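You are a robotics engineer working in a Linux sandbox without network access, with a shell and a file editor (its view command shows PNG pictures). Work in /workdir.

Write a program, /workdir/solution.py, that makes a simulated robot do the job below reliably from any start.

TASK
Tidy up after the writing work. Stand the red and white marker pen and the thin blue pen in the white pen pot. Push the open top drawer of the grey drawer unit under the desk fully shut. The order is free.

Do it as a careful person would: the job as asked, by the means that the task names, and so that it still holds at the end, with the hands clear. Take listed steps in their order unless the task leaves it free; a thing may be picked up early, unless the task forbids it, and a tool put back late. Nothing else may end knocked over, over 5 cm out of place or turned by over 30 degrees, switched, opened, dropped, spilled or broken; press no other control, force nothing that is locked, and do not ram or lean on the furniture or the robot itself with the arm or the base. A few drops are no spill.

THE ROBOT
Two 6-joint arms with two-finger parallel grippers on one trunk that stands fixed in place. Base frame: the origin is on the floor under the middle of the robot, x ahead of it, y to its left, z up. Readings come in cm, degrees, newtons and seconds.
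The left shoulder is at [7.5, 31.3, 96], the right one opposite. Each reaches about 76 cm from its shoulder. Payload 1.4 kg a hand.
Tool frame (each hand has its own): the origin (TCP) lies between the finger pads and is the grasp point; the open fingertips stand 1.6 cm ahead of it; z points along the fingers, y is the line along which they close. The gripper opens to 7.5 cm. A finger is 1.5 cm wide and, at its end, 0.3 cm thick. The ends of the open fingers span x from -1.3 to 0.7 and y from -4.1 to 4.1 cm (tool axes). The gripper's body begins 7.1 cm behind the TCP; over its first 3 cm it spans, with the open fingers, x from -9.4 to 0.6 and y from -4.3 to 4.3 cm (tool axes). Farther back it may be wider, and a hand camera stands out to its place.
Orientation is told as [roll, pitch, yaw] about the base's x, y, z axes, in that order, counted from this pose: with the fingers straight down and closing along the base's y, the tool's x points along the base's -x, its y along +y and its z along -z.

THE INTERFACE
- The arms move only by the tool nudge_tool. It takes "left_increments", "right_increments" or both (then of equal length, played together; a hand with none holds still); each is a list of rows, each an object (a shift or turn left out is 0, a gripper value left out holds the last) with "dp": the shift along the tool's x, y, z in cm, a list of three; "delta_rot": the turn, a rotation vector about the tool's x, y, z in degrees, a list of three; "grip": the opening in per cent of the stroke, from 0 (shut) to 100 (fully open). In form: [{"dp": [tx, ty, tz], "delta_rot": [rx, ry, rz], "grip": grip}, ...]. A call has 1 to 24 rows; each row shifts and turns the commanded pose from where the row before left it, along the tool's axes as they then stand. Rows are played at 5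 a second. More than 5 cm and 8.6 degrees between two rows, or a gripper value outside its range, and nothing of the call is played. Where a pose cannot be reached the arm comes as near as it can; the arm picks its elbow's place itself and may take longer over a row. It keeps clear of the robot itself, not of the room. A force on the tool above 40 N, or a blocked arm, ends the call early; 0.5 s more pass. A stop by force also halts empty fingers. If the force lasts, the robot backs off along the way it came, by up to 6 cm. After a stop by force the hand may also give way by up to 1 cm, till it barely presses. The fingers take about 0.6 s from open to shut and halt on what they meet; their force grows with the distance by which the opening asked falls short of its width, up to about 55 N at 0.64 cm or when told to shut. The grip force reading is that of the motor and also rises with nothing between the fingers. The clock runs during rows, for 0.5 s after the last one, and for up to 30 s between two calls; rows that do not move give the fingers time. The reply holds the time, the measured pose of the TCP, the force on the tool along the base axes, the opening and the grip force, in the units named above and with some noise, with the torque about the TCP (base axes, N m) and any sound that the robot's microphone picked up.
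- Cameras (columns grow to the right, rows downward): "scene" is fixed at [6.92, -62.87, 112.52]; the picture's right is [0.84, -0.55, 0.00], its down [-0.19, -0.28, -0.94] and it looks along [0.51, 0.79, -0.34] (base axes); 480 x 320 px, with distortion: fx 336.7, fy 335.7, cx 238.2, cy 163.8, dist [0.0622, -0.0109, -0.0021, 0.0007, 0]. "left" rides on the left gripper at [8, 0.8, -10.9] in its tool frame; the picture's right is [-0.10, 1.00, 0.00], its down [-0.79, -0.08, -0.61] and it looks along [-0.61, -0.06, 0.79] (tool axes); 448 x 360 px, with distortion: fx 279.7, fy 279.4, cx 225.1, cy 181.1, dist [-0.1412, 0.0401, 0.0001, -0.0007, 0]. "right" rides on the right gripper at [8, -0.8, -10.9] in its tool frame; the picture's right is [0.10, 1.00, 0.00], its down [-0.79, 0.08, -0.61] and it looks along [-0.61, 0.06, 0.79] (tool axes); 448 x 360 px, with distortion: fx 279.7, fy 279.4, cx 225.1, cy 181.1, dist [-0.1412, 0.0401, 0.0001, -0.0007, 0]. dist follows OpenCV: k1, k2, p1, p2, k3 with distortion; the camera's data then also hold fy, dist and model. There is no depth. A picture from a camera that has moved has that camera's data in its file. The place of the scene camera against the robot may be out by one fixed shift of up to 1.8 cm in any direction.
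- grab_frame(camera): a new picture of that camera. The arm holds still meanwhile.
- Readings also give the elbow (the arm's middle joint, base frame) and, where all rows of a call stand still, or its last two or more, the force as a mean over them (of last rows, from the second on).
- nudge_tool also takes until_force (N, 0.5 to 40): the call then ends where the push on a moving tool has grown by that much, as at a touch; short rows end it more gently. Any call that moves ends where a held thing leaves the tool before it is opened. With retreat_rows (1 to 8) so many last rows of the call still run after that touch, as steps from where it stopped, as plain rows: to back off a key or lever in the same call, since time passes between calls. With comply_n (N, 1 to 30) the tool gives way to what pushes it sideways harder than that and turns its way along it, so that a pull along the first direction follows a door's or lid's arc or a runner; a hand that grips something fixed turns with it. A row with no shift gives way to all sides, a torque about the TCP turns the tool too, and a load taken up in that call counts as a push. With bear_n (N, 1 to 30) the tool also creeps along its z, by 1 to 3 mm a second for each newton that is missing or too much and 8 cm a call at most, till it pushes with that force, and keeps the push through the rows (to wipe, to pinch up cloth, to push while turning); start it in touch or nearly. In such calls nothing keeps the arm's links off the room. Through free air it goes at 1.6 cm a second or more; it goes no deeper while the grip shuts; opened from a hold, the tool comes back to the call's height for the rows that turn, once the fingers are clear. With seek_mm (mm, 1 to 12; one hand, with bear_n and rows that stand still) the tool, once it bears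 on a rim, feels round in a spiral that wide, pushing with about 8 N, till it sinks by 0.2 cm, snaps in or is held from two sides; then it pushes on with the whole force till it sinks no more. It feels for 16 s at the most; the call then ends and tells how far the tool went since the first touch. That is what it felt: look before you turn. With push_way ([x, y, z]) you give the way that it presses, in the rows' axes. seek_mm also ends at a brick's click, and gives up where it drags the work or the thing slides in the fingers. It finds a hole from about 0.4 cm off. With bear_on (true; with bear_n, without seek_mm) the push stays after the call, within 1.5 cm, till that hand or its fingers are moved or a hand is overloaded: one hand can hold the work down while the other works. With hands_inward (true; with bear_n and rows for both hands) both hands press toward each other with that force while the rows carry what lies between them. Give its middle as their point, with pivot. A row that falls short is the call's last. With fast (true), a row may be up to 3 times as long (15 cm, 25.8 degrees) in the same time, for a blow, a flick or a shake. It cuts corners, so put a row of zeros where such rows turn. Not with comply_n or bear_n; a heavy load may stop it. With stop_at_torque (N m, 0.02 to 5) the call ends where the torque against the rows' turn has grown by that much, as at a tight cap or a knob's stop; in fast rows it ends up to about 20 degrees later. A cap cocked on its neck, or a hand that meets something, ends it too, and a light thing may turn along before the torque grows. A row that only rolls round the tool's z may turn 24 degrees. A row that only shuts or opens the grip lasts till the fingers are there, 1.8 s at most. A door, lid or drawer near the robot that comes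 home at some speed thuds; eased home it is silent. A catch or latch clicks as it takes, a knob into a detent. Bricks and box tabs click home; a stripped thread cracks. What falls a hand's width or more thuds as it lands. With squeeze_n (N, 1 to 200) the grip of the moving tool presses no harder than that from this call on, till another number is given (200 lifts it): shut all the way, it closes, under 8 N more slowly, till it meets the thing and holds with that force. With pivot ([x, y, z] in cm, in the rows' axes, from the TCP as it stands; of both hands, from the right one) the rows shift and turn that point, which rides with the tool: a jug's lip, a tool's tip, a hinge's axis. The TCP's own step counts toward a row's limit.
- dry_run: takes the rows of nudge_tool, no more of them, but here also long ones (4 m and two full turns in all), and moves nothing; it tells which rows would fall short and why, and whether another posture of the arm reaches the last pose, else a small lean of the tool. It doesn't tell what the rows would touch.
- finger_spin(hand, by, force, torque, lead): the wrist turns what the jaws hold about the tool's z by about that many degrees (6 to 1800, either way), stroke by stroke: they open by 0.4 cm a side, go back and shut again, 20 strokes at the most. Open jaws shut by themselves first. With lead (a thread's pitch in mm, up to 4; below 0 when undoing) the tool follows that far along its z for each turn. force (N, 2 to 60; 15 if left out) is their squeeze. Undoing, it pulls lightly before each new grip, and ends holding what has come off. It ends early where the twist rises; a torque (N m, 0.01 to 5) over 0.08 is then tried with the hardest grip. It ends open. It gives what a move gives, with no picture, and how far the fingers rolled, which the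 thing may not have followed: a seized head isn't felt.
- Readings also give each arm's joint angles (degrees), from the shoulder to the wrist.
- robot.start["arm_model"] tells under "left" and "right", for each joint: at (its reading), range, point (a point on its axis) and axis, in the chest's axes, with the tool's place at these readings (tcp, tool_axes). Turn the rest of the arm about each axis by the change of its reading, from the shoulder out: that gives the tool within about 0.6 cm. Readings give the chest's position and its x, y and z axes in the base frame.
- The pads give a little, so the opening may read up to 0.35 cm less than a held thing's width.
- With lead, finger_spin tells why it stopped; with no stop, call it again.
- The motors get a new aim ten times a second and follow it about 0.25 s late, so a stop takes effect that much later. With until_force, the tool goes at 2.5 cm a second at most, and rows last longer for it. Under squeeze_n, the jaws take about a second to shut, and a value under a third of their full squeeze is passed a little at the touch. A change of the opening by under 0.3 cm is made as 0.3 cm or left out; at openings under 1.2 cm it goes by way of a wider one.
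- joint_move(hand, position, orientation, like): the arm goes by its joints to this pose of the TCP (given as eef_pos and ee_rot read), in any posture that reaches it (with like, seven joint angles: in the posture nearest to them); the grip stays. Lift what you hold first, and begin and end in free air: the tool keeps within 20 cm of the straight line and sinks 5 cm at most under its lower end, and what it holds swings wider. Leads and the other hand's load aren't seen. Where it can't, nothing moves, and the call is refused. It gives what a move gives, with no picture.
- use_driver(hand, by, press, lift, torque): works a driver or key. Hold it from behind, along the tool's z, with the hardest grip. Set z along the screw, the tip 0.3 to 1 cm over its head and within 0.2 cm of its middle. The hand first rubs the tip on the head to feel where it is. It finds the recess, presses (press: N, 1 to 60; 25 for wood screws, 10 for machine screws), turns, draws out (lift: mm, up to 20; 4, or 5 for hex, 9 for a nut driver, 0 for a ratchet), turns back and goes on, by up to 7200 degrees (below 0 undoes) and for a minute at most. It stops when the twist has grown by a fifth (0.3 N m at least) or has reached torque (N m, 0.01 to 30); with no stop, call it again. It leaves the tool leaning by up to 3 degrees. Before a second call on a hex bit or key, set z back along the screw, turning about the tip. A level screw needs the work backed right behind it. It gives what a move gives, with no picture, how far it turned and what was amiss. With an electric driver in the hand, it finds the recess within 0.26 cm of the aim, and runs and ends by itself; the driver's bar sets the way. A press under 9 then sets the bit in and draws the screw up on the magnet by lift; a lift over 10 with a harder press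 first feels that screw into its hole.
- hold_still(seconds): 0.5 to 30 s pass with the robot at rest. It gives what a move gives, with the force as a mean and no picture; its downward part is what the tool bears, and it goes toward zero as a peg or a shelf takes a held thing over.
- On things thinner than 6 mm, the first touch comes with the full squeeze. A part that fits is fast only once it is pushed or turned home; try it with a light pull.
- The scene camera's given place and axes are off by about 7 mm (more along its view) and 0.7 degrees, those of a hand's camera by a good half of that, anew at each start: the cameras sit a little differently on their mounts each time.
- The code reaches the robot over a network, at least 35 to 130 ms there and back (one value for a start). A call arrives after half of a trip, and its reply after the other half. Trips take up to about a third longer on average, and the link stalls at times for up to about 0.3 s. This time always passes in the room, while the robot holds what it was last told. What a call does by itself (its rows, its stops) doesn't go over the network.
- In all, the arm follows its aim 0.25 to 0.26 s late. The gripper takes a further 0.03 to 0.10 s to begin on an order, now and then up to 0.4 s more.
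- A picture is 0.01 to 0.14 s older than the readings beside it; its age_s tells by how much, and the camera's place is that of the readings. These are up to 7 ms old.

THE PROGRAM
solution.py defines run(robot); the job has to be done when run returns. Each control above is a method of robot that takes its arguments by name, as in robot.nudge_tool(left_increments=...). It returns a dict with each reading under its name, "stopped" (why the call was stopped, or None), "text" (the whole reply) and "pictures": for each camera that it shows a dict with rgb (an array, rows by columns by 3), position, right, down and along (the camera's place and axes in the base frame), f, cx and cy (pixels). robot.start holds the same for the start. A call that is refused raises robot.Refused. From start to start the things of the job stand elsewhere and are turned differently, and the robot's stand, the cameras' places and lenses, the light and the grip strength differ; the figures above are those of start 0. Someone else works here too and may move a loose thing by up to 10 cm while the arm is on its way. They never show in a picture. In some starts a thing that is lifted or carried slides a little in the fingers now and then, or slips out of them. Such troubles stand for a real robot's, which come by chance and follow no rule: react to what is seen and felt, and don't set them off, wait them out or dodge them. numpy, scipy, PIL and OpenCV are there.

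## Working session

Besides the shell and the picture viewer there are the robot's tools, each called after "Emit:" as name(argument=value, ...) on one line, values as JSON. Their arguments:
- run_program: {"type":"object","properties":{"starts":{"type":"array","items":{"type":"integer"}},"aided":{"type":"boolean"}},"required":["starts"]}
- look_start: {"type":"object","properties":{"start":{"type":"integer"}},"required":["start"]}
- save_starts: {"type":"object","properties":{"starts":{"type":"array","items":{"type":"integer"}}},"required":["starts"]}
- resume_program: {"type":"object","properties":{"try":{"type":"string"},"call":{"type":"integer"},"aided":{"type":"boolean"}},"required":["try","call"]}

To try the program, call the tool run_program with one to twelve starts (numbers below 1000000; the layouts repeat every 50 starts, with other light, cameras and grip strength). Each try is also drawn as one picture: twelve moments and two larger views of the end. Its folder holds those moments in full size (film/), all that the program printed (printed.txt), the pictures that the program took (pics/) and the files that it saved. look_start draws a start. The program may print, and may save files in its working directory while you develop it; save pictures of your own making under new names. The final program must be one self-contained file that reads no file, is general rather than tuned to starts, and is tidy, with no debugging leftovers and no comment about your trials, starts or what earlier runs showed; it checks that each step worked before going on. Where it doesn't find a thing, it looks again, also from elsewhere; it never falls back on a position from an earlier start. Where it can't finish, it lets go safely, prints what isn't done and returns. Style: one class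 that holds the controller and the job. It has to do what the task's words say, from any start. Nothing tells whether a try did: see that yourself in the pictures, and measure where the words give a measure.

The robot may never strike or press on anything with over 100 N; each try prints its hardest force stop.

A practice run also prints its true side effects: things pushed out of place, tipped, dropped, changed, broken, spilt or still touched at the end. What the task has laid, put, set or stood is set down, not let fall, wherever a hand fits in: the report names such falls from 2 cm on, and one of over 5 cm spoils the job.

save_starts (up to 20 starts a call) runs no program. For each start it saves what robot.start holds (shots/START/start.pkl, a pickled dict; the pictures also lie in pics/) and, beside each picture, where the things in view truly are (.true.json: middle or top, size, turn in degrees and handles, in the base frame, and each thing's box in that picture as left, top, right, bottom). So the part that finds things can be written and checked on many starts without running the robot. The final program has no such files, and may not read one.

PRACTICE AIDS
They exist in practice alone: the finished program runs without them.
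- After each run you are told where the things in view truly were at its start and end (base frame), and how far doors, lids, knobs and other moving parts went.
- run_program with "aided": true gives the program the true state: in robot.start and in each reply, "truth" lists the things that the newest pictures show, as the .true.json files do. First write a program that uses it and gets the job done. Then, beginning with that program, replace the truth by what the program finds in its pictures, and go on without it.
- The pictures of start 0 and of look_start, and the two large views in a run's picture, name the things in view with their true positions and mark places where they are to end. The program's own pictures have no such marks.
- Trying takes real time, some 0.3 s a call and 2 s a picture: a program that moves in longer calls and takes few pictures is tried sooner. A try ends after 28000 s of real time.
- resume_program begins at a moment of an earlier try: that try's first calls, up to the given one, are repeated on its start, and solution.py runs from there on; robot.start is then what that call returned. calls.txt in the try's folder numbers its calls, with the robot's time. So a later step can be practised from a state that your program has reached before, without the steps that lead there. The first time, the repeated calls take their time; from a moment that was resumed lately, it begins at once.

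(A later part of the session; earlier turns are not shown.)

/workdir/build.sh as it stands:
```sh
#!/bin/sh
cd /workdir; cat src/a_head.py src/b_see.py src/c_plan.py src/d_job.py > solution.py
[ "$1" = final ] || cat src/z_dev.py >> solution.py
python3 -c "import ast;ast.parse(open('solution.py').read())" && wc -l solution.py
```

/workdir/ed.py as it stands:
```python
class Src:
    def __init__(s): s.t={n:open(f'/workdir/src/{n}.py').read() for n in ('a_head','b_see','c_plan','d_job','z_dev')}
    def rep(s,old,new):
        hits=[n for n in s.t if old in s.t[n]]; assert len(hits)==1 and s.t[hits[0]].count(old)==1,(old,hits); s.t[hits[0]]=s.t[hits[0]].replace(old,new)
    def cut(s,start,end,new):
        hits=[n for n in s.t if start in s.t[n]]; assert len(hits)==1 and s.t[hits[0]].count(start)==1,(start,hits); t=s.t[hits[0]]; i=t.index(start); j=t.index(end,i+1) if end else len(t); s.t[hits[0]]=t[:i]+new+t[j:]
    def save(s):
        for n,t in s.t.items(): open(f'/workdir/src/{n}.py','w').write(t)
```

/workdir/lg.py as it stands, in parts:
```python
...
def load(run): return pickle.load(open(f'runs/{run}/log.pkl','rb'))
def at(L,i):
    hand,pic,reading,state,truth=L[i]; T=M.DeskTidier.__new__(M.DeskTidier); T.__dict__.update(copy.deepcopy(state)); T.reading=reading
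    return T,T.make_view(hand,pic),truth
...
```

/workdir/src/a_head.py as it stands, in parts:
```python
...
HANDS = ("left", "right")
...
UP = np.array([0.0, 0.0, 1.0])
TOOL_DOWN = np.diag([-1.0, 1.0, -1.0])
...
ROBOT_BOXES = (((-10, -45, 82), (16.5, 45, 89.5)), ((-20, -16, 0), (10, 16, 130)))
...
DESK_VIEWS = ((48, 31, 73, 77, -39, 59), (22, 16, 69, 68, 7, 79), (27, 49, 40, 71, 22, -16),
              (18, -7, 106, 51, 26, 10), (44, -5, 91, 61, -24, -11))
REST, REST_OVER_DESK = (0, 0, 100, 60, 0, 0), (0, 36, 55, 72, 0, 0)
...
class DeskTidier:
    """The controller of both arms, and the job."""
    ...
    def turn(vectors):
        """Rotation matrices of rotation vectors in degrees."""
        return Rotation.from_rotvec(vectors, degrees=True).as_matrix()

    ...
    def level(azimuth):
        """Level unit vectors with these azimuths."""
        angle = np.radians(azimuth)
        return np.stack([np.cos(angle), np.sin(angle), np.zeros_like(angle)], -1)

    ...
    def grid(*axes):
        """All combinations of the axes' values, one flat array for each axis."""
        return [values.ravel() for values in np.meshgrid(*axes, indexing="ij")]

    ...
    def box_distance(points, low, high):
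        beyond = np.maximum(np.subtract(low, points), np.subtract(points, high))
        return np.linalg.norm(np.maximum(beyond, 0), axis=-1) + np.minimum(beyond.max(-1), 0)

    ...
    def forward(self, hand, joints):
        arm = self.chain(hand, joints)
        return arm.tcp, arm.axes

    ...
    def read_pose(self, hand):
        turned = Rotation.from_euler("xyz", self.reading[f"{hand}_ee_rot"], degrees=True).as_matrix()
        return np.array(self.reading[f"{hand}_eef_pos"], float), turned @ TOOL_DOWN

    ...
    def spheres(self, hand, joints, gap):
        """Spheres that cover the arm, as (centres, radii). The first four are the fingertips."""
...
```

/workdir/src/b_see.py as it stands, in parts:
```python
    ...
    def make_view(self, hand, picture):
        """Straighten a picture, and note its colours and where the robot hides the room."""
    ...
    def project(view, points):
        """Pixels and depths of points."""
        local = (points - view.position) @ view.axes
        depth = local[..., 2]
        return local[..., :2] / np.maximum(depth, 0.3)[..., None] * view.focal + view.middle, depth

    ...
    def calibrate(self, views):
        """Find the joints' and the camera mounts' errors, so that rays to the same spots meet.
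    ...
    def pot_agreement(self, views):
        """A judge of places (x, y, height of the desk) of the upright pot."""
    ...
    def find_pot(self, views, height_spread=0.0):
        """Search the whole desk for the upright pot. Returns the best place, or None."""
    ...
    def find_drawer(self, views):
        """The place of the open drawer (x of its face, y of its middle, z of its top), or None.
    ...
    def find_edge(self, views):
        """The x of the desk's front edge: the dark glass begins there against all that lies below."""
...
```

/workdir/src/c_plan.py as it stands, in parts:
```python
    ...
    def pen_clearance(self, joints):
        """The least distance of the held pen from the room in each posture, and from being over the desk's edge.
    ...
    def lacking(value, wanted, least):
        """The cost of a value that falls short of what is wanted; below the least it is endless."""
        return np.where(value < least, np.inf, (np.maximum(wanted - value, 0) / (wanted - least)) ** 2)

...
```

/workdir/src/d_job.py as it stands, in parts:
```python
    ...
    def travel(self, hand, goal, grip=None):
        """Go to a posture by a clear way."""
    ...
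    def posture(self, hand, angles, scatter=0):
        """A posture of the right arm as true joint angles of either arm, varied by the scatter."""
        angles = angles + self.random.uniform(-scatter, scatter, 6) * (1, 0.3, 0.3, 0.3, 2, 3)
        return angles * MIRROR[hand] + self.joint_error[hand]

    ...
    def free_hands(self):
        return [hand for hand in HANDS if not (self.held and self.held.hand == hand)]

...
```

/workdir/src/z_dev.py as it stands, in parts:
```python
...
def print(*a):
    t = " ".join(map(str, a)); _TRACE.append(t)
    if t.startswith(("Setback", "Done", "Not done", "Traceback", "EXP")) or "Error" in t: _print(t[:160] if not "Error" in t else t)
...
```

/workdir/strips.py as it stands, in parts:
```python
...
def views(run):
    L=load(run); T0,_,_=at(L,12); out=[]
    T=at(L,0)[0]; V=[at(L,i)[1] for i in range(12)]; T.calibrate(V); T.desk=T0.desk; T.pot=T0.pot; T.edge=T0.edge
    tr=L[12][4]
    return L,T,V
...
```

Emit:
run_program(starts=[40,41,42,43,44,45,46,47,48,49])

```text
start 40: the program ran to its end; ended at 242 s after 116 calls; force stops 0; side effects: none; picture: runs/024_start40/film.png
truly, at the start (base frame, cm): marker pen middle [57.0, 29.1, 76.9], turned -74.0 degrees; pen pot middle [58.3, 1.4, 80.9], turned 69.0 degrees; pen middle [60.2, -16.9, 76.5], turned 16.0 degrees; top drawer unit drawer middle [51.3, -1.0, 50.3], slid to 28.0 (shut 0.0, open 45.5); bench video light middle [36.0, -64.6, 99.7], turned -36.0 degrees; memory stick cap middle [73.9, 20.3, 76.5], turned -85.0 degrees; memory stick middle [76.2, 20.5, 76.5], turned -85.0 degrees; memory stick middle [76.2, 16.0, 76.5], turned -85.0 degrees; water bottle middle [81.0, -22.0, 86.6], turned -90.0 degrees; lid middle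 [81.0, -22.0, 97.0], turned -90.0 degrees; cd case middle [82.0, 32.0, 76.5], turned -91.0 degrees; cd case lid middle [82.7, 32.0, 76.9], turned to -0.0 degrees (shut 0.0, open 175.0)
truly, at the end (base frame, cm): marker pen middle [60.0, 1.9, 83.0], turned -12.0 degrees; pen pot middle [58.3, 1.4, 80.9], turned 69.0 degrees; pen middle [57.8, 1.3, 82.3], turned -25.0 degrees; top drawer unit drawer middle [79.3, -1.0, 50.3], slid to -0.0 (shut 0.0, open 45.5); lid middle [81.0, -22.0, 97.0], turned -90.0 degrees; memory stick cap middle [73.9, 20.3, 76.5], turned -85.0 degrees
truly, parts that move: top drawer unit drawer slides from 0 (shut) to 455 (open) mm: 280 at the start, -0 to 280 on the way, -0 at the end; cd case lid turns from 0 (shut) to 175 (open) degrees: -0 at the start, -0 to -0 on the way, -0 at the end; middle drawer unit drawer slides from 0 (shut) to 455 (open) mm: 0 at the start, 0 to 0 on the way, 0 at the end; cd case lid turns from 0 (shut) to 175 (open) degrees: -0 at the start, -0 to -0 on the way, -0 at the end; cd case lid turns from 0 (shut) to 175 (open) degrees: -0 at the start, -0 to -0 on the way, -0 at the end; cd stop button slides from 0 (shut) to 2 (open) mm: -0 at the start, -0 to -0 on the way, -0 at the end
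Done: both pens stand in the pot, the drawer is shut.

start 41: the program ran to its end; ended at 308 s after 141 calls; force stops 0; side effects: none; picture: runs/024_start41/film.png
truly, at the start (base frame, cm): marker pen middle [70.0, 14.3, 76.9], turned 86.0 degrees; pen pot middle [55.7, 8.7, 80.9], turned -20.0 degrees; pen middle [61.0, -7.6, 76.5], turned -46.0 degrees; top drawer unit drawer middle [56.3, -1.0, 50.3], slid to 28.0 (shut 0.0, open 45.5); bench video light middle [41.0, -64.6, 99.7], turned -36.0 degrees; memory stick cap middle [78.9, 20.3, 76.5], turned -85.0 degrees; memory stick cap middle [78.9, 15.8, 76.5], turned -85.0 degrees; memory stick middle [81.2, 20.5, 76.5], turned -85.0 degrees
truly, at the end (base frame, cm): marker pen middle [57.4, 9.0, 83.0], turned 3.0 degrees; pen pot middle [55.7, 8.7, 80.9], turned -20.0 degrees; pen middle [55.2, 9.1, 82.2], turned -74.0 degrees; top drawer unit drawer middle [84.3, -1.0, 50.3], slid to -0.0 (shut 0.0, open 45.5); bench video light middle [41.0, -64.6, 99.7], turned -36.0 degrees
truly, parts that move: top drawer unit drawer slides from 0 (shut) to 455 (open) mm: 280 at the start, -0 to 280 on the way, -0 at the end; middle drawer unit drawer slides from 0 (shut) to 455 (open) mm: 0 at the start, 0 to 0 on the way, 0 at the end; cd case lid turns from 0 (shut) to 175 (open) degrees: -0 at the start, -0 to -0 on the way, -0 at the end; cd stop button slides from 0 (shut) to 2 (open) mm: -0 at the start, -0 to -0 on the way, -0 at the end; cd case lid turns from 0 (shut) to 175 (open) degrees: -0 at the start, -0 to -0 on the way, -0 at the end; cd play button slides from 0 (shut) to 2 (open) mm: -0 at the start, -0 to -0 on the way, -0 at the end; cd case lid turns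 from 0 (shut) to 175 (open) degrees: -0 at the start, -0 to -0 on the way, -0 at the end; cd case lid turns from 0 (shut) to 175 (open) degrees: -0 at the start, -0 to -0 on the way, -0 at the end
Done: both pens stand in the pot, the drawer is shut.

start 42: the program ran to its end; ended at 257 s after 123 calls; force stops 0; side effects: none; picture: runs/024_start42/film.png
truly, at the start (base frame, cm): marker pen middle [46.4, 18.7, 76.9], turned 89.0 degrees; pen pot middle [61.5, -0.2, 80.9], turned 79.0 degrees; pen middle [57.0, -12.4, 76.5], turned 172.0 degrees; top drawer unit drawer middle [51.3, -6.0, 50.3], slid to 28.0 (shut 0.0, open 45.5); memory stick cap middle [73.9, 15.3, 76.5], turned -85.0 degrees; memory stick cap middle [73.9, 10.8, 76.5], turned -85.0 degrees; bench video light middle [36.0, -69.6, 99.7], turned -36.0 degrees; memory stick middle [76.2, 15.5, 76.5], turned -85.0 degrees; water bottle middle [81.0, -27.0, 86.6], turned -90.0 degrees; memory stick middle [76.2, 11.0, 76.5], turned -85.0 degrees; cd case middle [82.0, 27.0, 76.5], turned -91.0 degrees; cd case middle [78.5, 48.0, 76.5], turned -87.0 degrees; cd case lid middle [82.7, 27.0, 76.9], turned to -0.0 degrees (shut 0.0, open 175.0); cd case lid middle [79.2, 48.0, 76.9], turned to -0.0 degrees (shut 0.0, open 175.0)
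truly, at the end (base frame, cm): marker pen middle [62.9, 0.5, 82.9], turned -162.0 degrees; pen pot middle [61.6, -0.2, 80.9], turned 79.0 degrees; pen middle [60.5, -0.8, 82.4], turned 150.0 degrees; top drawer unit drawer middle [79.3, -6.0, 50.3], slid to -0.0 (shut 0.0, open 45.5)
truly, parts that move: top drawer unit drawer slides from 0 (shut) to 455 (open) mm: 280 at the start, -0 to 280 on the way, -0 at the end; cd case lid turns from 0 (shut) to 175 (open) degrees: -0 at the start, -0 to -0 on the way, -0 at the end; cd case lid turns from 0 (shut) to 175 (open) degrees: -0 at the start, -0 to -0 on the way, -0 at the end; middle drawer unit drawer slides from 0 (shut) to 455 (open) mm: 0 at the start, 0 to 0 on the way, 0 at the end; cd case lid turns from 0 (shut) to 175 (open) degrees: -0 at the start, -0 to -0 on the way, -0 at the end
Done: both pens stand in the pot, the drawer is shut.

start 43: the program ran to its end; ended at 316 s after 175 calls; force stops 0; side effects: none; picture: runs/024_start43/film.png
truly, at the start (base frame, cm): marker pen middle [68.4, 1.8, 76.9], turned -154.0 degrees; pen pot middle [67.2, -12.7, 80.9], turned 119.0 degrees; pen middle [57.3, -22.5, 76.5], turned -61.0 degrees; top drawer unit drawer middle [56.8, -15.7, 50.3], slid to 28.0 (shut 0.0, open 45.5); water bottle middle [62.9, -51.6, 86.6], turned -135.0 degrees; lid middle [62.9, -51.6, 97.0], turned -135.0 degrees; mug middle [79.9, -30.4, 80.7], turned -115.0 degrees; headphones middle [57.3, -70.0, 79.7], turned -135.0 degrees
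truly, at the end (base frame, cm): marker pen middle [66.0, -12.0, 82.8], turned -157.0 degrees; pen pot middle [67.3, -12.7, 80.9], turned 119.0 degrees; pen middle [66.7, -14.5, 83.0], turned 44.0 degrees; top drawer unit drawer middle [56.8, -15.7, 50.3], slid to 28.0 (shut 0.0, open 45.5); lid middle [62.9, -51.6, 97.0], turned -135.0 degrees; water bottle middle [62.9, -51.6, 86.6], turned -135.0 degrees
truly, parts that move: top drawer unit drawer slides from 0 (shut) to 455 (open) mm: 280 at the start, 280 to 280 on the way, 280 at the end; cd case lid turns from 0 (shut) to 175 (open) degrees: -0 at the start, -0 to -0 on the way, -0 at the end
Setback: the marker is no longer between the fingers.
Not done: the drawer is not known to be shut.

start 44: the program ran to its end; ended at 272 s after 138 calls; force stops 0; side effects: none; picture: runs/024_start44/film.png
truly, at the start (base frame, cm): marker pen middle [65.1, 13.9, 76.9], turned 12.0 degrees; pen pot middle [58.7, -3.4, 80.9], turned -170.0 degrees; pen middle [60.6, -25.0, 76.5], turned 75.0 degrees; top drawer unit drawer middle [56.3, -6.0, 50.3], slid to 28.0 (shut 0.0, open 45.5); bench video light middle [41.0, -69.6, 99.7], turned -36.0 degrees; memory stick cap middle [78.9, 15.3, 76.5], turned -85.0 degrees
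truly, at the end (base frame, cm): marker pen middle [59.6, -2.2, 82.9], turned -147.0 degrees; pen pot middle [58.7, -3.4, 80.9], turned -170.0 degrees; pen middle [59.1, -3.9, 83.5], turned -74.0 degrees; top drawer unit drawer middle [84.3, -6.0, 50.3], slid to -0.0 (shut 0.0, open 45.5)
truly, parts that move: top drawer unit drawer slides from 0 (shut) to 455 (open) mm: 280 at the start, -0 to 280 on the way, -0 at the end; middle drawer unit drawer slides from 0 (shut) to 455 (open) mm: 0 at the start, 0 to 0 on the way, 0 at the end; cd case lid turns from 0 (shut) to 175 (open) degrees: -0 at the start, -0 to -0 on the way, -0 at the end; cd case lid turns from 0 (shut) to 175 (open) degrees: -0 at the start, -0 to -0 on the way, -0 at the end; cd case lid turns from 0 (shut) to 175 (open) degrees: -0 at the start, -0 to -0 on the way, -0 at the end; cd stop button slides from 0 (shut) to 2 (open) mm: -0 at the start, -0 to -0 on the way, -0 at the end
Setback: the marker is no longer between the fingers.
Done: both pens stand in the pot, the drawer is shut.

start 45: the program ran to its end; ended at 261 s after 123 calls; force stops 0; side effects: none; picture: runs/024_start45/film.png
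truly, at the start (base frame, cm): marker pen middle [66.2, 12.0, 76.9], turned -85.0 degrees; pen pot middle [56.4, 4.7, 80.9], turned 175.0 degrees; pen middle [51.5, -16.2, 76.5], turned -128.0 degrees; top drawer unit drawer middle [51.3, -1.0, 50.3], slid to 28.0 (shut 0.0, open 45.5); bench video light middle [36.0, -64.6, 99.7], turned -36.0 degrees; memory stick cap middle [73.9, 20.3, 76.5], turned -85.0 degrees; memory stick cap middle [73.9, 15.8, 76.5], turned -85.0 degrees; memory stick middle [76.2, 20.5, 76.5], turned -85.0 degrees; memory stick middle [76.2, 16.0, 76.5], turned -85.0 degrees; water bottle middle [81.0, -22.0, 86.6], turned -90.0 degrees; lid middle [81.0, -22.0, 97.0], turned -90.0 degrees; cd case middle [82.0, 32.0, 76.5], turned -91.0 degrees; cd case lid middle [82.7, 32.0, 76.9], turned to -0.0 degrees (shut 0.0, open 175.0)
truly, at the end (base frame, cm): marker pen middle [58.7, 5.3, 83.0], turned -129.0 degrees; pen pot middle [56.8, 4.8, 80.9], turned 172.0 degrees; pen middle [57.0, 5.2, 82.2], turned -124.0 degrees; top drawer unit drawer middle [79.3, -1.0, 50.3], slid to -0.0 (shut 0.0, open 45.5); bench video light middle [36.0, -64.6, 99.7], turned -36.0 degrees; lid middle [81.0, -22.0, 97.0], turned -90.0 degrees; memory stick cap middle [73.9, 20.3, 76.5], turned -85.0 degrees
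truly, parts that move: top drawer unit drawer slides from 0 (shut) to 455 (open) mm: 280 at the start, -0 to 280 on the way, -0 at the end; cd case lid turns from 0 (shut) to 175 (open) degrees: -0 at the start, -0 to -0 on the way, -0 at the end; cd stop button slides from 0 (shut) to 2 (open) mm: -0 at the start, -0 to -0 on the way, -0 at the end
Done: both pens stand in the pot, the drawer is shut.

start 46: the program ran to its end; ended at 304 s after 129 calls; force stops 0; side effects: none; picture: runs/024_start46/film.png
truly, at the start (base frame, cm): marker pen middle [63.7, 18.5, 76.9], turned -16.0 degrees; pen pot middle [49.6, 6.4, 80.9], turned 102.0 degrees; pen middle [57.3, -11.9, 76.5], turned 111.0 degrees; top drawer unit drawer middle [51.3, -1.0, 50.3], slid to 28.0 (shut 0.0, open 45.5); bench video light middle [36.0, -64.6, 99.7], turned -36.0 degrees; memory stick cap middle [73.9, 20.3, 76.5], turned -85.0 degrees; memory stick cap middle [73.9, 15.8, 76.5], turned -85.0 degrees; memory stick middle [76.2, 20.5, 76.5], turned -85.0 degrees; memory stick middle [76.2, 16.0, 76.5], turned -85.0 degrees; water bottle middle [81.0, -22.0, 86.6], turned -90.0 degrees; cd case middle [82.0, 32.0, 76.5], turned -91.0 degrees; cd case lid middle [82.7, 32.0, 76.9], turned to -0.0 degrees (shut 0.0, open 175.0)
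truly, at the end (base frame, cm): marker pen middle [50.6, 7.3, 82.8], turned -132.0 degrees; pen pot middle [49.6, 6.4, 80.9], turned 102.0 degrees; pen middle [48.9, 5.8, 82.4], turned 102.0 degrees; top drawer unit drawer middle [79.3, -1.0, 50.3], slid to -0.0 (shut 0.0, open 45.5); bench video light middle [36.0, -64.6, 99.7], turned -36.0 degrees; memory stick cap middle [73.9, 20.3, 76.5], turned -85.0 degrees; lid middle [81.0, -22.0, 97.0], turned -90.0 degrees
truly, parts that move: top drawer unit drawer slides from 0 (shut) to 455 (open) mm: 280 at the start, -0 to 280 on the way, -0 at the end; cd case lid turns from 0 (shut) to 175 (open) degrees: -0 at the start, -0 to -0 on the way, -0 at the end; middle drawer unit drawer slides from 0 (shut) to 455 (open) mm: 0 at the start, 0 to 0 on the way, 0 at the end; cd case lid turns from 0 (shut) to 175 (open) degrees: -0 at the start, -0 to -0 on the way, -0 at the end; cd case lid turns from 0 (shut) to 175 (open) degrees: -0 at the start, -0 to -0 on the way, -0 at the end; cd stop button slides from 0 (shut) to 2 (open) mm: -0 at the start, -0 to -0 on the way, -0 at the end; cd play button slides from 0 (shut) to 2 (open) mm: -0 at the start, -0 to -0 on the way, -0 at the end
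Done: both pens stand in the pot, the drawer is shut.

start 47: the program ran to its end; ended at 433 s after 197 calls; force stops 0; side effects: none; picture: runs/024_start47/film.png
truly, at the start (base frame, cm): marker pen middle [73.0, 17.9, 76.9], turned -44.0 degrees; pen pot middle [63.7, -9.3, 80.9], turned -153.0 degrees; pen middle [76.0, -23.5, 76.5], turned -99.0 degrees; top drawer unit drawer middle [61.3, -11.0, 50.3], slid to 28.0 (shut 0.0, open 45.5)
truly, at the end (base frame, cm): marker pen middle [65.4, -9.4, 83.0], turned -174.0 degrees; pen pot middle [63.7, -9.3, 80.9], turned -153.0 degrees; pen middle [63.7, -10.3, 82.3], turned -44.0 degrees; top drawer unit drawer middle [89.3, -11.0, 50.3], slid to -0.0 (shut 0.0, open 45.5)
truly, parts that move: top drawer unit drawer slides from 0 (shut) to 455 (open) mm: 280 at the start, -0 to 280 on the way, -0 at the end; middle drawer unit drawer slides from 0 (shut) to 455 (open) mm: 0 at the start, 0 to 0 on the way, 0 at the end; cd case lid turns from 0 (shut) to 175 (open) degrees: -0 at the start, -0 to -0 on the way, -0 at the end; cd case lid turns from 0 (shut) to 175 (open) degrees: -0 at the start, -0 to -0 on the way, -0 at the end; cd stop button slides from 0 (shut) to 2 (open) mm: -0 at the start, -0 to -0 on the way, -0 at the end; cd play button slides from 0 (shut) to 2 (open) mm: -0 at the start, -0 to -0 on the way, -0 at the end; cd case lid turns from 0 (shut) to 175 (open) degrees: -0 at the start, -0 to -0 on the way, -0 at the end
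Done: both pens stand in the pot, the drawer is shut.

start 48: the program ran to its end; ended at 247 s after 121 calls; force stops 0; side effects: none; picture: runs/024_start48/film.png
truly, at the start (base frame, cm): marker pen middle [54.5, 20.1, 76.9], turned -20.0 degrees; pen pot middle [50.2, 9.0, 80.9], turned -55.0 degrees; pen middle [49.8, -13.4, 76.5], turned -60.0 degrees; top drawer unit drawer middle [51.3, -1.0, 50.3], slid to 28.0 (shut 0.0, open 45.5); bench video light middle [36.0, -64.6, 99.7], turned -36.0 degrees; memory stick cap middle [73.9, 20.3, 76.5], turned -85.0 degrees; memory stick cap middle [73.9, 15.8, 76.5], turned -85.0 degrees; memory stick middle [76.2, 20.5, 76.5], turned -85.0 degrees; memory stick middle [76.2, 16.0, 76.5], turned -85.0 degrees; water bottle middle [81.0, -22.0, 86.6], turned -90.0 degrees; cd case middle [82.0, 32.0, 76.5], turned -91.0 degrees; cd case lid middle [82.7, 32.0, 76.9], turned to -0.0 degrees (shut 0.0, open 175.0)
truly, at the end (base frame, cm): marker pen middle [51.4, 10.5, 83.0], turned -163.0 degrees; pen pot middle [50.2, 9.0, 80.9], turned -54.0 degrees; pen middle [50.0, 9.1, 83.5], turned -90.0 degrees; top drawer unit drawer middle [79.3, -1.0, 50.3], slid to -0.0 (shut 0.0, open 45.5); bench video light middle [36.0, -64.6, 99.7], turned -36.0 degrees; memory stick cap middle [73.9, 20.3, 76.5], turned -85.0 degrees; lid middle [81.0, -22.0, 97.0], turned -90.0 degrees
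truly, parts that move: top drawer unit drawer slides from 0 (shut) to 455 (open) mm: 280 at the start, -0 to 280 on the way, -0 at the end; cd case lid turns from 0 (shut) to 175 (open) degrees: -0 at the start, -0 to -0 on the way, -0 at the end; middle drawer unit drawer slides from 0 (shut) to 455 (open) mm: 0 at the start, 0 to 0 on the way, 0 at the end; cd case lid turns from 0 (shut) to 175 (open) degrees: -0 at the start, -0 to -0 on the way, -0 at the end; cd case lid turns from 0 (shut) to 175 (open) degrees: -0 at the start, -0 to -0 on the way, -0 at the end
Done: both pens stand in the pot, the drawer is shut.

start 49: the program ran to its end; ended at 268 s after 124 calls; force stops 0; side effects: none; picture: runs/024_start49/film.png
truly, at the start (base frame, cm): marker pen middle [58.8, 30.6, 76.9], turned -95.0 degrees; pen pot middle [59.1, 15.3, 80.9], turned -32.0 degrees; pen middle [50.0, -5.5, 76.5], turned 86.0 degrees; top drawer unit drawer middle [51.3, -1.0, 50.3], slid to 28.0 (shut 0.0, open 45.5); bench video light middle [36.0, -64.6, 99.7], turned -36.0 degrees; water bottle middle [81.0, -22.0, 86.6], turned -90.0 degrees
truly, at the end (base frame, cm): marker pen middle [60.6, 15.4, 82.9], turned 180.0 degrees; pen pot middle [59.1, 15.3, 80.9], turned -32.0 degrees; pen middle [58.4, 15.9, 82.4], turned 83.0 degrees; top drawer unit drawer middle [79.3, -1.0, 50.3], slid to -0.0 (shut 0.0, open 45.5); bench video light middle [36.0, -64.6, 99.7], turned -36.0 degrees; memory stick cap middle [73.9, 20.3, 76.5], turned -85.0 degrees; lid middle [81.0, -22.0, 97.0], turned -90.0 degrees
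truly, parts that move: top drawer unit drawer slides from 0 (shut) to 455 (open) mm: 280 at the start, -0 to 280 on the way, -0 at the end; middle drawer unit drawer slides from 0 (shut) to 455 (open) mm: 0 at the start, 0 to 0 on the way, 0 at the end; cd case lid turns from 0 (shut) to 175 (open) degrees: -0 at the start, -0 to -0 on the way, -0 at the end; cd case lid turns from 0 (shut) to 175 (open) degrees: -0 at the start, -0 to -0 on the way, -0 at the end; cd stop button slides from 0 (shut) to 2 (open) mm: -0 at the start, -0 to -0 on the way, -0 at the end; cd play button slides from 0 (shut) to 2 (open) mm: -0 at the start, -0 to -0 on the way, -0 at the end; cd case lid turns from 0 (shut) to 175 (open) degrees: -0 at the start, -0 to -0 on the way, -0 at the end
Done: both pens stand in the pot, the drawer is shut.
```

View /workdir/runs/024_start43/film.png

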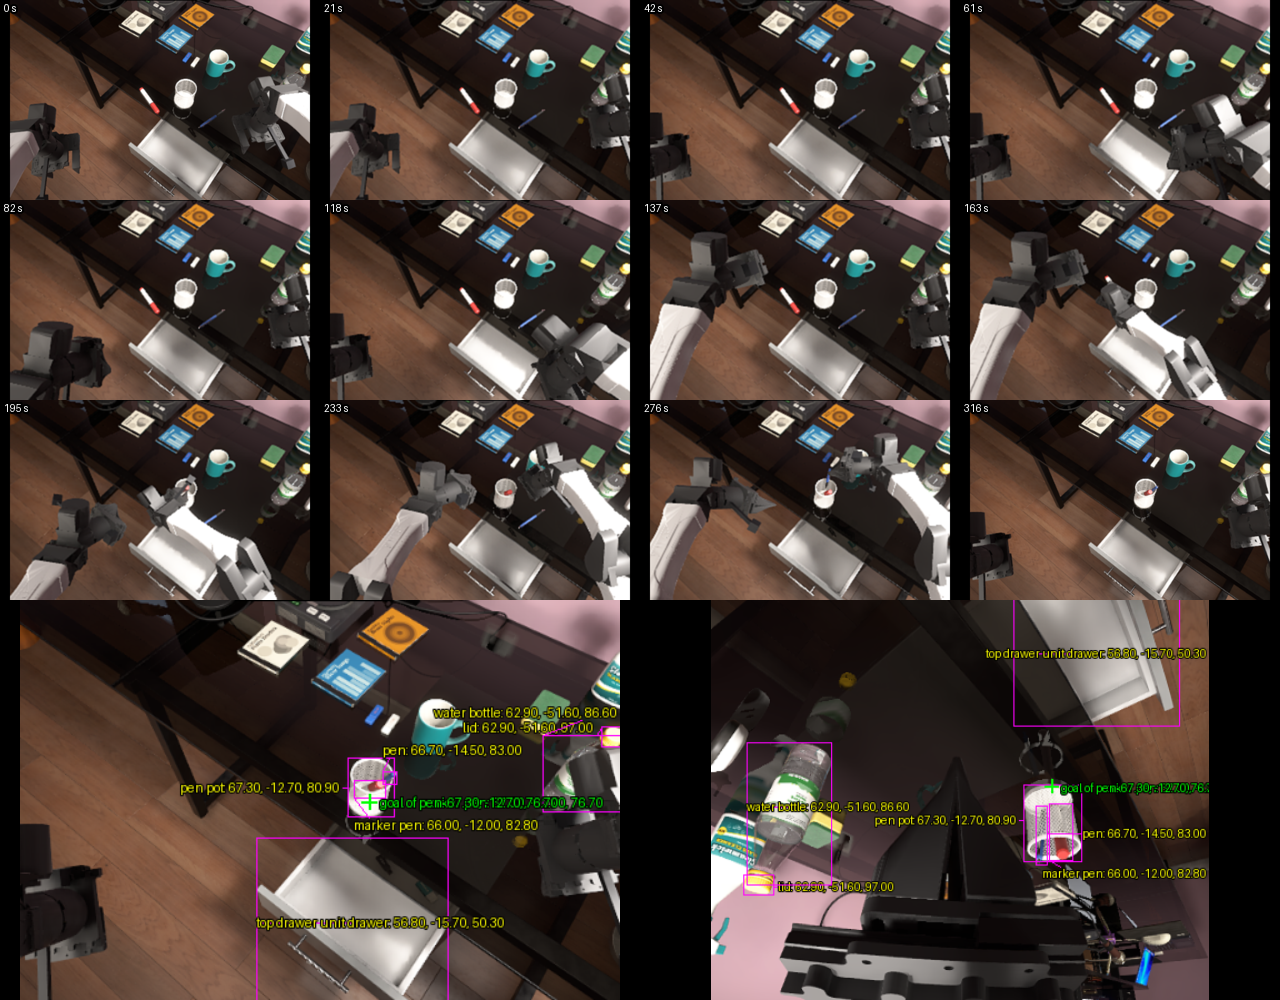

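```bash
cd /workdir && ls runs/024_start43/pics | head -40; cat runs/024_start43/printed.txt; cat lg.py; cat mont.py; ls shots | head -60 | tr '\n' ' '
```

```text
000_left.json
000_left.png
000_right.json
000_right.png
000_scene.json
000_scene.png
002_right.json
002_right.png
004_right.json
004_right.png
007_right.json
007_right.png
009_right.json
009_right.png
012_right.json
012_right.png
014_right.json
014_right.png
018_left.json
018_left.png
020_left.json
020_left.png
023_left.json
023_left.png
025_left.json
025_left.png
028_left.json
028_left.png
030_left.json
030_left.png
035_right.json
035_right.png
037_right.json
037_right.png
040_right.json
040_right.png
042_right.json
042_right.png
045_right.json
045_right.png
Setback: the marker is no longer between the fingers.
Not done: the drawer is not known to be shut.
import sys,pickle,types,numpy as np,cv2,copy
from util import load_start
from mont import mont
np.set_printoptions(precision=2,suppress=True,linewidth=200)
src=''.join(open(f'src/{n}.py').read() for n in ('a_head','b_see','c_plan','d_job')); M=types.ModuleType('m'); exec(compile(src,'all','exec'),M.__dict__)
def load(run): return pickle.load(open(f'runs/{run}/log.pkl','rb'))
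def at(L,i):
    hand,pic,reading,state,truth=L[i]; T=M.DeskTidier.__new__(M.DeskTidier); T.__dict__.update(copy.deepcopy(state)); T.reading=reading
    return T,T.make_view(hand,pic),truth
def over(T,v,extra=()):
    im=v.rgb[...,::-1].copy(); hid=~np.isinf(v.free); e=cv2.Canny(hid.astype(np.uint8)*255,50,100)>0; im[e]=(0,140,255)
    def pl(X,c):
        p,d=T.project(v,np.array(X))
        if d.min()>1: cv2.polylines(im,[np.int32(p+.5)],False,c,1)
    if T.pot is not None:
        r=T.level(np.arange(0,361,15.))*4+T.pot; pl(r,(0,255,0)); pl(r+[0,0,9.8],(0,255,0))
    for n,(m,d) in T.pen_axes().items(): pl([m-M.PENS[n].half*d,m+M.PENS[n].half*d],(0,255,0))
    if T.held:
        p,R=T.pose(T.held.hand); pl([p+R@T.held.tip,p+R@(T.held.tip-2*M.PENS[T.held.name].half*T.held.way)],(0,255,255))
    for X in extra: pl(X,(255,0,255))
    return im
if __name__=='__main__':
    L=load(sys.argv[1]); idx=list(map(int,sys.argv[2:])); mont([over(*at(L,i)[:2]) for i in idx],'v/l.png',min(3,len(idx)),0.75,idx)
import cv2,numpy as np,sys
def mont(files,out,cols,scale=1.0,labels=None):
    ims=[cv2.imread(f) if isinstance(f,str) else f for f in files]
    ims=[cv2.resize(i,None,fx=scale,fy=scale,interpolation=cv2.INTER_CUBIC) for i in ims]
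    h=max(i.shape[0] for i in ims); w=max(i.shape[1] for i in ims)
    rows=(len(ims)+cols-1)//cols
    M=np.zeros((rows*h,cols*w,3),np.uint8)
    for k,i in enumerate(ims):
        i=i.copy()
        if labels: cv2.putText(i,str(labels[k]),(3,14),0,0.5,(0,255,255),1)
        M[k//cols*h:k//cols*h+i.shape[0],k%cols*w:k%cols*w+i.shape[1]]=i
    cv2.imwrite(out,M)
if __name__=='__main__':
    mont(sys.argv[4:],sys.argv[1],int(sys.argv[2]),float(sys.argv[3]),[f.split('/')[-1] for f in sys.argv[4:]])
0 1 10 11 12 13 14 15 16 17 18 19 2 20 21 22 23 24 25 26 27 28 29 3 30 31 32 33 34 35 36 37 38 39 4 5 6 7 8 9 
```

Emit:
save_starts(starts=[43])

```text
shots/43: start.pkl, pics/000_scene.true.json, pics/000_right.true.json, pics/000_left.true.json
```

```bash
cd /workdir && python3 - <<'E'
import json,glob,collections,numpy as np
c=collections.Counter()
for f in glob.glob('shots/*/pics/*scene*.true.json')+glob.glob('shots/*/*scene*.true.json'):
    d=json.load(open(f)); d=d if isinstance(d,list) else d['things']
    for t in d:
        if t['name'].startswith('top drawer'): c[tuple(t['centre']),t.get('yaw')]+=1
print(c)
seen=set()
for f in sorted(glob.glob('shots/0/**/*.true.json',recursive=True))+sorted(glob.glob('shots/43/**/*.true.json',recursive=True)):
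    d=json.load(open(f)); d=d if isinstance(d,list) else d['things']
    for t in d:
        k=(f.split('/')[1],t['name'],str(t['centre']))
        if k not in seen: seen.add(k); print(k,t.get('size'),t.get('yaw'))
print(json.load(open(glob.glob('shots/43/**/000_scene.json',recursive=True)[0])))
from lg import *
T,v,_=at(load('023_start103'),3)
for n,p in [('drawer',M.DRAWER_VIEW),*[('d',x) for x in M.DESK_VIEWS],('rest',M.REST),('rod',M.REST_OVER_DESK)]:
    cc,r=T.spheres('right',np.array(p,float),0); print(n,p,T.forward('right',np.array(p,float))[0],(cc[:,2]-r).min())
E
```

```text
Counter({((51.3, -1.0, 50.3), None): 14, ((51.3, 4.0, 50.3), None): 10, ((56.3, -1.0, 50.3), None): 4, ((51.3, -6.0, 50.3), None): 4, ((56.3, 4.0, 50.3), None): 3, ((46.3, -1.0, 50.3), None): 2, ((46.3, -6.0, 50.3), None): 1, ((56.8, -15.7, 50.3), None): 1, ((56.3, -6.0, 50.3), None): 1, ((51.3, -11.0, 50.3), None): 1})
('0', 'marker pen', '[50.8, 30.8, 76.9]') [13.5, 2.0, 1.8] 23.0
('0', 'pen pot', '[59.6, 2.6, 80.9]') [8.0, 8.0, 9.8] -84.0
('0', 'pen', '[66.1, -9.1, 76.5]') [14.2, 1.2, 1.0] -17.0
('0', 'top drawer unit drawer', '[51.3, -1.0, 50.3]') None None
('0', 'bench video light', '[36.0, -64.6, 99.7]') [32.0, 32.0, 199.4] -36.0
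('0', 'water bottle', '[81.0, -22.0, 86.6]') [6.4, 6.4, 21.3] -90.0
('0', 'lid', '[81.0, -22.0, 97.0]') [3.2, 3.2, 1.3] -90.0
('43', 'marker pen', '[68.4, 1.8, 76.9]') [13.5, 2.0, 1.8] -154.0
('43', 'pen pot', '[67.2, -12.7, 80.9]') [8.0, 8.0, 9.8] 119.0
('43', 'pen', '[57.3, -22.5, 76.5]') [14.2, 1.2, 1.0] -61.0
('43', 'top drawer unit drawer', '[56.8, -15.7, 50.3]') None None
('43', 'water bottle', '[62.9, -51.6, 86.6]') [6.4, 6.4, 21.3] -135.0
('43', 'lid', '[62.9, -51.6, 97.0]') [3.2, 3.2, 1.3] -135.0
('43', 'mug', '[79.9, -30.4, 80.7]') [11.6, 7.8, 9.5] -115.0
('43', 'headphones', '[57.3, -70.0, 79.7]') [16.5, 18.3, 7.3] -135.0
{'position': [18.83, 3.11, 162.97], 'right': [-0.1161, -0.9932, 0.0], 'down': [-0.8616, 0.1007, -0.4976], 'along': [0.4942, -0.0577, -0.8674], 'f': 381.6, 'cx': 238.2, 'cy': 163.8, 'fy': 380.4, 'dist': [0.0622, -0.0109, -0.0021, 0.0007, 0], 'model': 'radial', 'age_s': 0.045}
drawer (30, 0, 100, 80, 0, 30) [ 25.11 -16.41 100.03] 98.43451496286612
d (48, 31, 73, 77, -39, 59) [37.12 -6.67 95.87] 94.34616235908777
d (22, 16, 69, 68, 7, 79) [ 43.52  -8.01 108.29] 106.75643964903229
d (27, 49, 40, 71, 22, -16) [48.49 -2.63 96.43] 94.8345901914721
d (18, -7, 106, 51, 26, 10) [ 33.17 -12.79 103.07] 101.5576374004881
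d (44, -5, 91, 61, -24, -11) [ 34.39 -13.05 108.98] 107.47758051283502
rest (0, 0, 100, 60, 0, 0) [ 37.24 -30.    99.97] 98.34716272806979
rod (0, 36, 55, 72, 0, 0) [ 50.92 -30.    98.67] 97.03690887144225
```

```bash
cd /workdir && python3 - <<'E'
from ed import Src
S=Src()
S.rep('''down in a better place. The free hand watches. Lengths are in cm and angles in degrees.
''','''down in a better place. The free hand watches. Lengths are in cm and angles in degrees. Places
are told in the robot's base frame, turned about the upright so that x runs square into the desk.
''')
S.rep('''        self.random = np.random.default_rng(0)
''','''        self.random = np.random.default_rng(0)
        self.facing, self.base_axes = 0.0, np.eye(3)
''')
S.rep('''        self.edge = None
''','''        self.edge = None
        self.midline = 0.0
''')
S.rep('''        out, side = self.level(turn), self.level(turn + 90)

        def leaning''','''        out, side = self.level(turn + self.facing), self.level(turn + self.facing + 90)

        def leaning''')
S.rep('''        return np.degrees(np.stack([np.radians(turn), shoulder, elbow, lean - shoulder - elbow, yaw, roll], -1))
''','''        joints = np.stack([np.radians(turn - self.facing), shoulder, elbow, lean - shoulder - elbow, yaw, roll], -1)
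        return np.degrees(joints)
''')
S.rep('''    def read_pose(self, hand):
''','''    def read_pose(self, hand):
        """The pose of the tool as the motors tell it."""
''')
S.rep('''        return np.array(self.reading[f"{hand}_eef_pos"], float), turned @ TOOL_DOWN
''','''        return self.base_axes @ self.reading[f"{hand}_eef_pos"], self.base_axes @ turned @ TOOL_DOWN
''')
S.rep('''        return axes.T @ (np.array(picture["position"], float) - tcp), axes.T @ left @ right
''','''        return axes.T @ (self.base_axes @ picture["position"] - tcp), axes.T @ self.base_axes @ left @ right
''')
S.rep('''(np.abs(spots[:, 1]) < 70)]''','''(np.abs(spots[:, 1] - self.midline) < 70)]''')
S.rep('''        x, y = self.grid(np.arange(36, 90, 1.5), np.arange(-45, 50, 1.5))
        places, judge = np.column_stack([x, y, np.full(len(x), self.desk)]), self.pot_agreement(views)
''','''        places = np.column_stack(self.grid(np.arange(33, 90, 1.5), np.arange(-48, 50, 1.5), [self.desk]))
        places, judge = places @ self.base_axes.T, self.pot_agreement(views)
''')
S.rep('''np.arange(15, 52, 0.8), np.arange(-30, 31, 1.5),
''','''self.edge + np.arange(-30, 4, 0.8), self.midline + np.arange(-30, 31, 1.5),
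''')
S.cut('''    def find_edge(self, views):''',None,'''    def find_edge(self, views):
        """The desk's front edge, where the dark glass begins against all that lies below.

        Returns the azimuth that runs square into the desk there, and the edge's distance that way.
        """
        greys, distances = [np.log(view.rgb.max(-1) + np.float32(20)) for view in views], np.arange(25, 62, 0.2)

        def sharpest(heading):
            inward, along = self.level(heading), self.level(heading + 90)
            midline = distances.mean() * along @ self.base_axes[:, 0]
            points = (distances[:, None, None] * inward + (midline + np.arange(-35, 36, 1.0))[:, None] * along
                      + (self.desk - 0.7) * UP)
            steps = 0.0
            for view, grey in zip(views, greys):
                pixels, depths = self.project(view, points)
                pixels = pixels.astype(np.float32)
                values = cv2.remap(grey, pixels, None, cv2.INTER_LINEAR)
                seen = (depths > 1) & (depths < cv2.remap(view.free, pixels, None, cv2.INTER_NEAREST))
                steps = steps + (np.clip(values[:-6] - values[6:], -1, 1) * seen[:-6] * seen[6:]).sum(1)
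            steps = np.convolve(steps, np.ones(5), "same")
            return steps.max(), heading, distances[3 + steps.argmax()]

        coarse = max(map(sharpest, self.facing + np.arange(-60, 61, 2.5)))[1]
        return max(map(sharpest, coarse + np.arange(-2, 2.1, 0.25)))[1:]
''')
S.rep('''self.box_distance(points, *box) for box in ROBOT_BOXES''','''self.box_distance(points @ self.base_axes, *box) for box in ROBOT_BOXES''')
S.rep('''        cost += 3 * self.lacking(45 - np.abs(centres[:, :, 1]).max(1), 0, -6)
''','''        aside = np.maximum(np.abs(centres @ self.base_axes[:, 1]), np.abs(centres[..., 1] - self.midline) - 5)
        cost += 3 * self.lacking(45 - aside.max(1), 0, -6)
''')
S.rep('''(1 - self.level(entries[:, 3])[:, 0])''','''(1 - self.level(entries[:, 3]) @ self.base_axes[:, 0])''')
S.rep('''        x, y, azimuth = self.grid(self.edge + np.arange(6, 21, 2.5), np.arange(-36, 37, 6.0), np.arange(0, 360, 15.0))
''','''        x, y, azimuth = self.grid(self.edge + np.arange(6, 21, 2.5), self.midline + np.arange(-36, 37, 6.0),
                                  np.arange(0, 360, 15.0))
''')
S.rep('''            drawer = self.find_drawer(views[::len(DESK_VIEWS) + 1])
''','''            self.face_desk(views)
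            drawer = self.find_drawer(views[::len(DESK_VIEWS) + 1])
''')
S.rep('''        self.edge = self.find_edge(views)
''','')
S.rep('''    def note_drawer(self, found):''','''    def face_desk(self, views):
        """Find the desk's edge, and turn the frame of all places so that x runs square into the desk."""
        heading, self.edge = self.find_edge(views)
        spin = self.turn(-heading * UP)
        self.facing, self.base_axes = self.facing - heading, spin @ self.base_axes
        self.midline = self.edge * self.base_axes[1, 0]
        self.pot = None if self.pot is None else spin @ self.pot
        for hand in HANDS:
            self.base[hand] = spin @ self.base[hand]
            self.command[hand] = tuple(spin @ part for part in self.command[hand])
        for view in views:
            view.position, view.axes = spin @ view.position, spin @ view.axes

    def note_drawer(self, found):''')
S.rep('''REST, REST_OVER_DESK = (0, 0, 100, 60, 0, 0), (0, 36, 55, 72, 0, 0)
''','''REST = (0, 0, 100, 60, 0, 0)
RESTS_OVER_DESK = ((0, 36, 55, 72, 0, 0), (0, 48, 40, 68, 0, 0), (0, 56, 34, 54, 0, 0))
''')
S.rep('''        self.travel(hand, self.posture(hand, REST if hand in self.free_hands() else REST_OVER_DESK))
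''','''        """Bring a hand out of the way; one that holds a pen keeps it over the desk."""
        postures = [self.posture(hand, REST)]
        if hand not in self.free_hands():
            postures = [self.posture(hand, angles) for angles in RESTS_OVER_DESK]
            postures = [posture for posture in postures if self.pen_clearance(posture) > 1]
        if postures:
            self.travel(hand, postures[0])
''')
S.save()
E
./build.sh; awk 'length>120{print FILENAME":"FNR": "length}' src/[a-d]*.py
cat > /tmp/t11.py <<'E'
import sys,glob,time; sys.path.insert(0,'/workdir')
from lg import *
def at2(L,i):
    hand,pic,reading,state,truth=L[i]; T=M.DeskTidier.__new__(M.DeskTidier); T.__dict__.update(dict(facing=0.,base_axes=np.eye(3),midline=0.)); T.__dict__.update(copy.deepcopy(state)); T.reading=reading
    return T,T.make_view(hand,pic),truth
for run in sys.argv[1:]:
    L=load(run); views=[at2(L,i)[1] for i in range(12)]; T,_,tr=at2(L,11)
    T.calibrate(views); pot=T.find_pot(views,1.0); T.pot,T.desk=pot.place,pot.place[2]
    t=time.time(); T.face_desk(views); t=time.time()-t
    d=T.find_drawer(views[::6]); old=L[12][3]
    print(run,f"facing {T.facing:.2f} edge {T.edge:.1f} (was {old['edge']:.1f}) mean turn err {(T.joint_error['left'][0]+T.joint_error['right'][0])/2:.1f}",d and (d.place,round(d.fit,2)),f"{t:.1f}s",flush=True)
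for p in M.RESTS_OVER_DESK: print(T.forward('right',np.array(p,float))[0])
E
cd /workdir; (python3 /tmp/t11.py $(cd runs; ls -d 019_* | head -12) > /tmp/a.txt 2>&1 &  python3 /tmp/t11.py $(cd runs; ls -d 020_*) > /tmp/b.txt 2>&1; wait); cat /tmp/a.txt /tmp/b.txt
```

```text
1620 solution.py
019_start18 facing -0.75 edge 44.2 (was 44.0) mean turn err 0.4 (array([30.88,  3.76, 56.72]), 0.78) 0.8s
019_start20 facing 0.00 edge 43.8 (was 43.8) mean turn err 0.5 (array([30.6 ,  3.63, 57.8 ]), 0.74) 1.1s
019_start25 facing 0.00 edge 48.6 (was 48.6) mean turn err 0.3 (array([35.5 , -0.76, 56.62]), 0.93) 1.1s
019_start26 facing -2.25 edge 49.0 (was 48.8) mean turn err 2.3 (array([36.17,  3.75, 57.32]), 0.92) 1.1s
019_start27 facing 0.75 edge 44.6 (was 44.8) mean turn err -1.2 (array([31.47, -0.92, 56.91]), 0.87) 0.8s
019_start28 facing -0.25 edge 44.2 (was 44.2) mean turn err -0.1 (array([30.71, -1.48, 56.83]), 0.87) 0.8s
019_start30 facing 2.75 edge 48.2 (was 48.6) mean turn err -2.7 (array([35.48,  3.91, 56.93]), 0.83) 1.4s
019_start31 facing -1.25 edge 43.6 (was 43.4) mean turn err 1.1 (array([30.22, -6.96, 56.93]), 0.9) 0.8s
019_start32 facing 1.00 edge 49.2 (was 49.2) mean turn err -1.0 (array([36.31, -5.65, 58.07]), 0.93) 0.9s
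019_start33 facing -1.00 edge 48.4 (was 48.2) mean turn err 0.9 (array([35.41, -0.53, 57.11]), 0.9) 0.8s
019_start34 facing -1.00 edge 44.6 (was 44.4) mean turn err 0.2 (array([ 31.86, -11.57,  57.62]), 0.93) 0.7s
019_start35 facing 2.00 edge 44.2 (was 44.4) mean turn err -2.0 (array([31.05, -6.03, 56.88]), 0.91) 0.7s
[ 51.94 -28.2   98.67]
[ 58.64 -27.97  96.78]
[ 65.94 -27.72  94.73]
020_start36 facing -1.00 edge 43.4 (was 43.2) mean turn err 0.6 (array([29.91, -1.69, 56.22]), 0.91) 0.8s
020_start37 facing 0.75 edge 39.8 (was 40.0) mean turn err -1.3 (array([26.11, -1.26, 56.65]), 0.77) 0.8s
020_start38 facing -2.50 edge 44.4 (was 44.0) mean turn err 2.4 (array([30.94,  3.34, 57.68]), 0.77) 0.8s
020_start39 facing -0.75 edge 44.4 (was 44.4) mean turn err 0.6 (array([31.18, -1.05, 56.6 ]), 0.91) 0.8s
020_start50 facing -1.50 edge 44.0 (was 43.8) mean turn err 1.5 (array([30.91, -1.52, 57.18]), 0.88) 0.8s
020_start52 facing -0.25 edge 49.0 (was 49.0) mean turn err 0.0 (array([36.11, -0.82, 57.5 ]), 0.91) 1.2s
020_start61 facing 0.50 edge 38.8 (was 38.8) mean turn err -1.0 (array([25.39, -1.48, 56.47]), 0.77) 1.4s
020_start65 facing -0.50 edge 49.8 (was 49.8) mean turn err 0.9 (array([36.85,  3.73, 57.16]), 0.9) 0.7s
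020_start66 facing 0.75 edge 48.2 (was 48.2) mean turn err -0.4 (array([35.16, -1.22, 57.35]), 0.92) 0.7s
020_start79 facing 0.75 edge 38.4 (was 38.4) mean turn err -1.2 (array([25.05, -6.23, 56.69]), 0.78) 0.8s
020_start80 facing 2.75 edge 48.2 (was 48.4) mean turn err -2.8 (array([35.38,  3.61, 56.99]), 0.82) 0.7s
020_start82 facing 1.50 edge 49.0 (was 49.2) mean turn err -1.5 (array([36.22, -5.72, 58.06]), 0.94) 0.7s
[ 51.69 -28.66  98.67]
[ 58.4  -28.48  96.78]
[ 65.7  -28.29  94.73]
```

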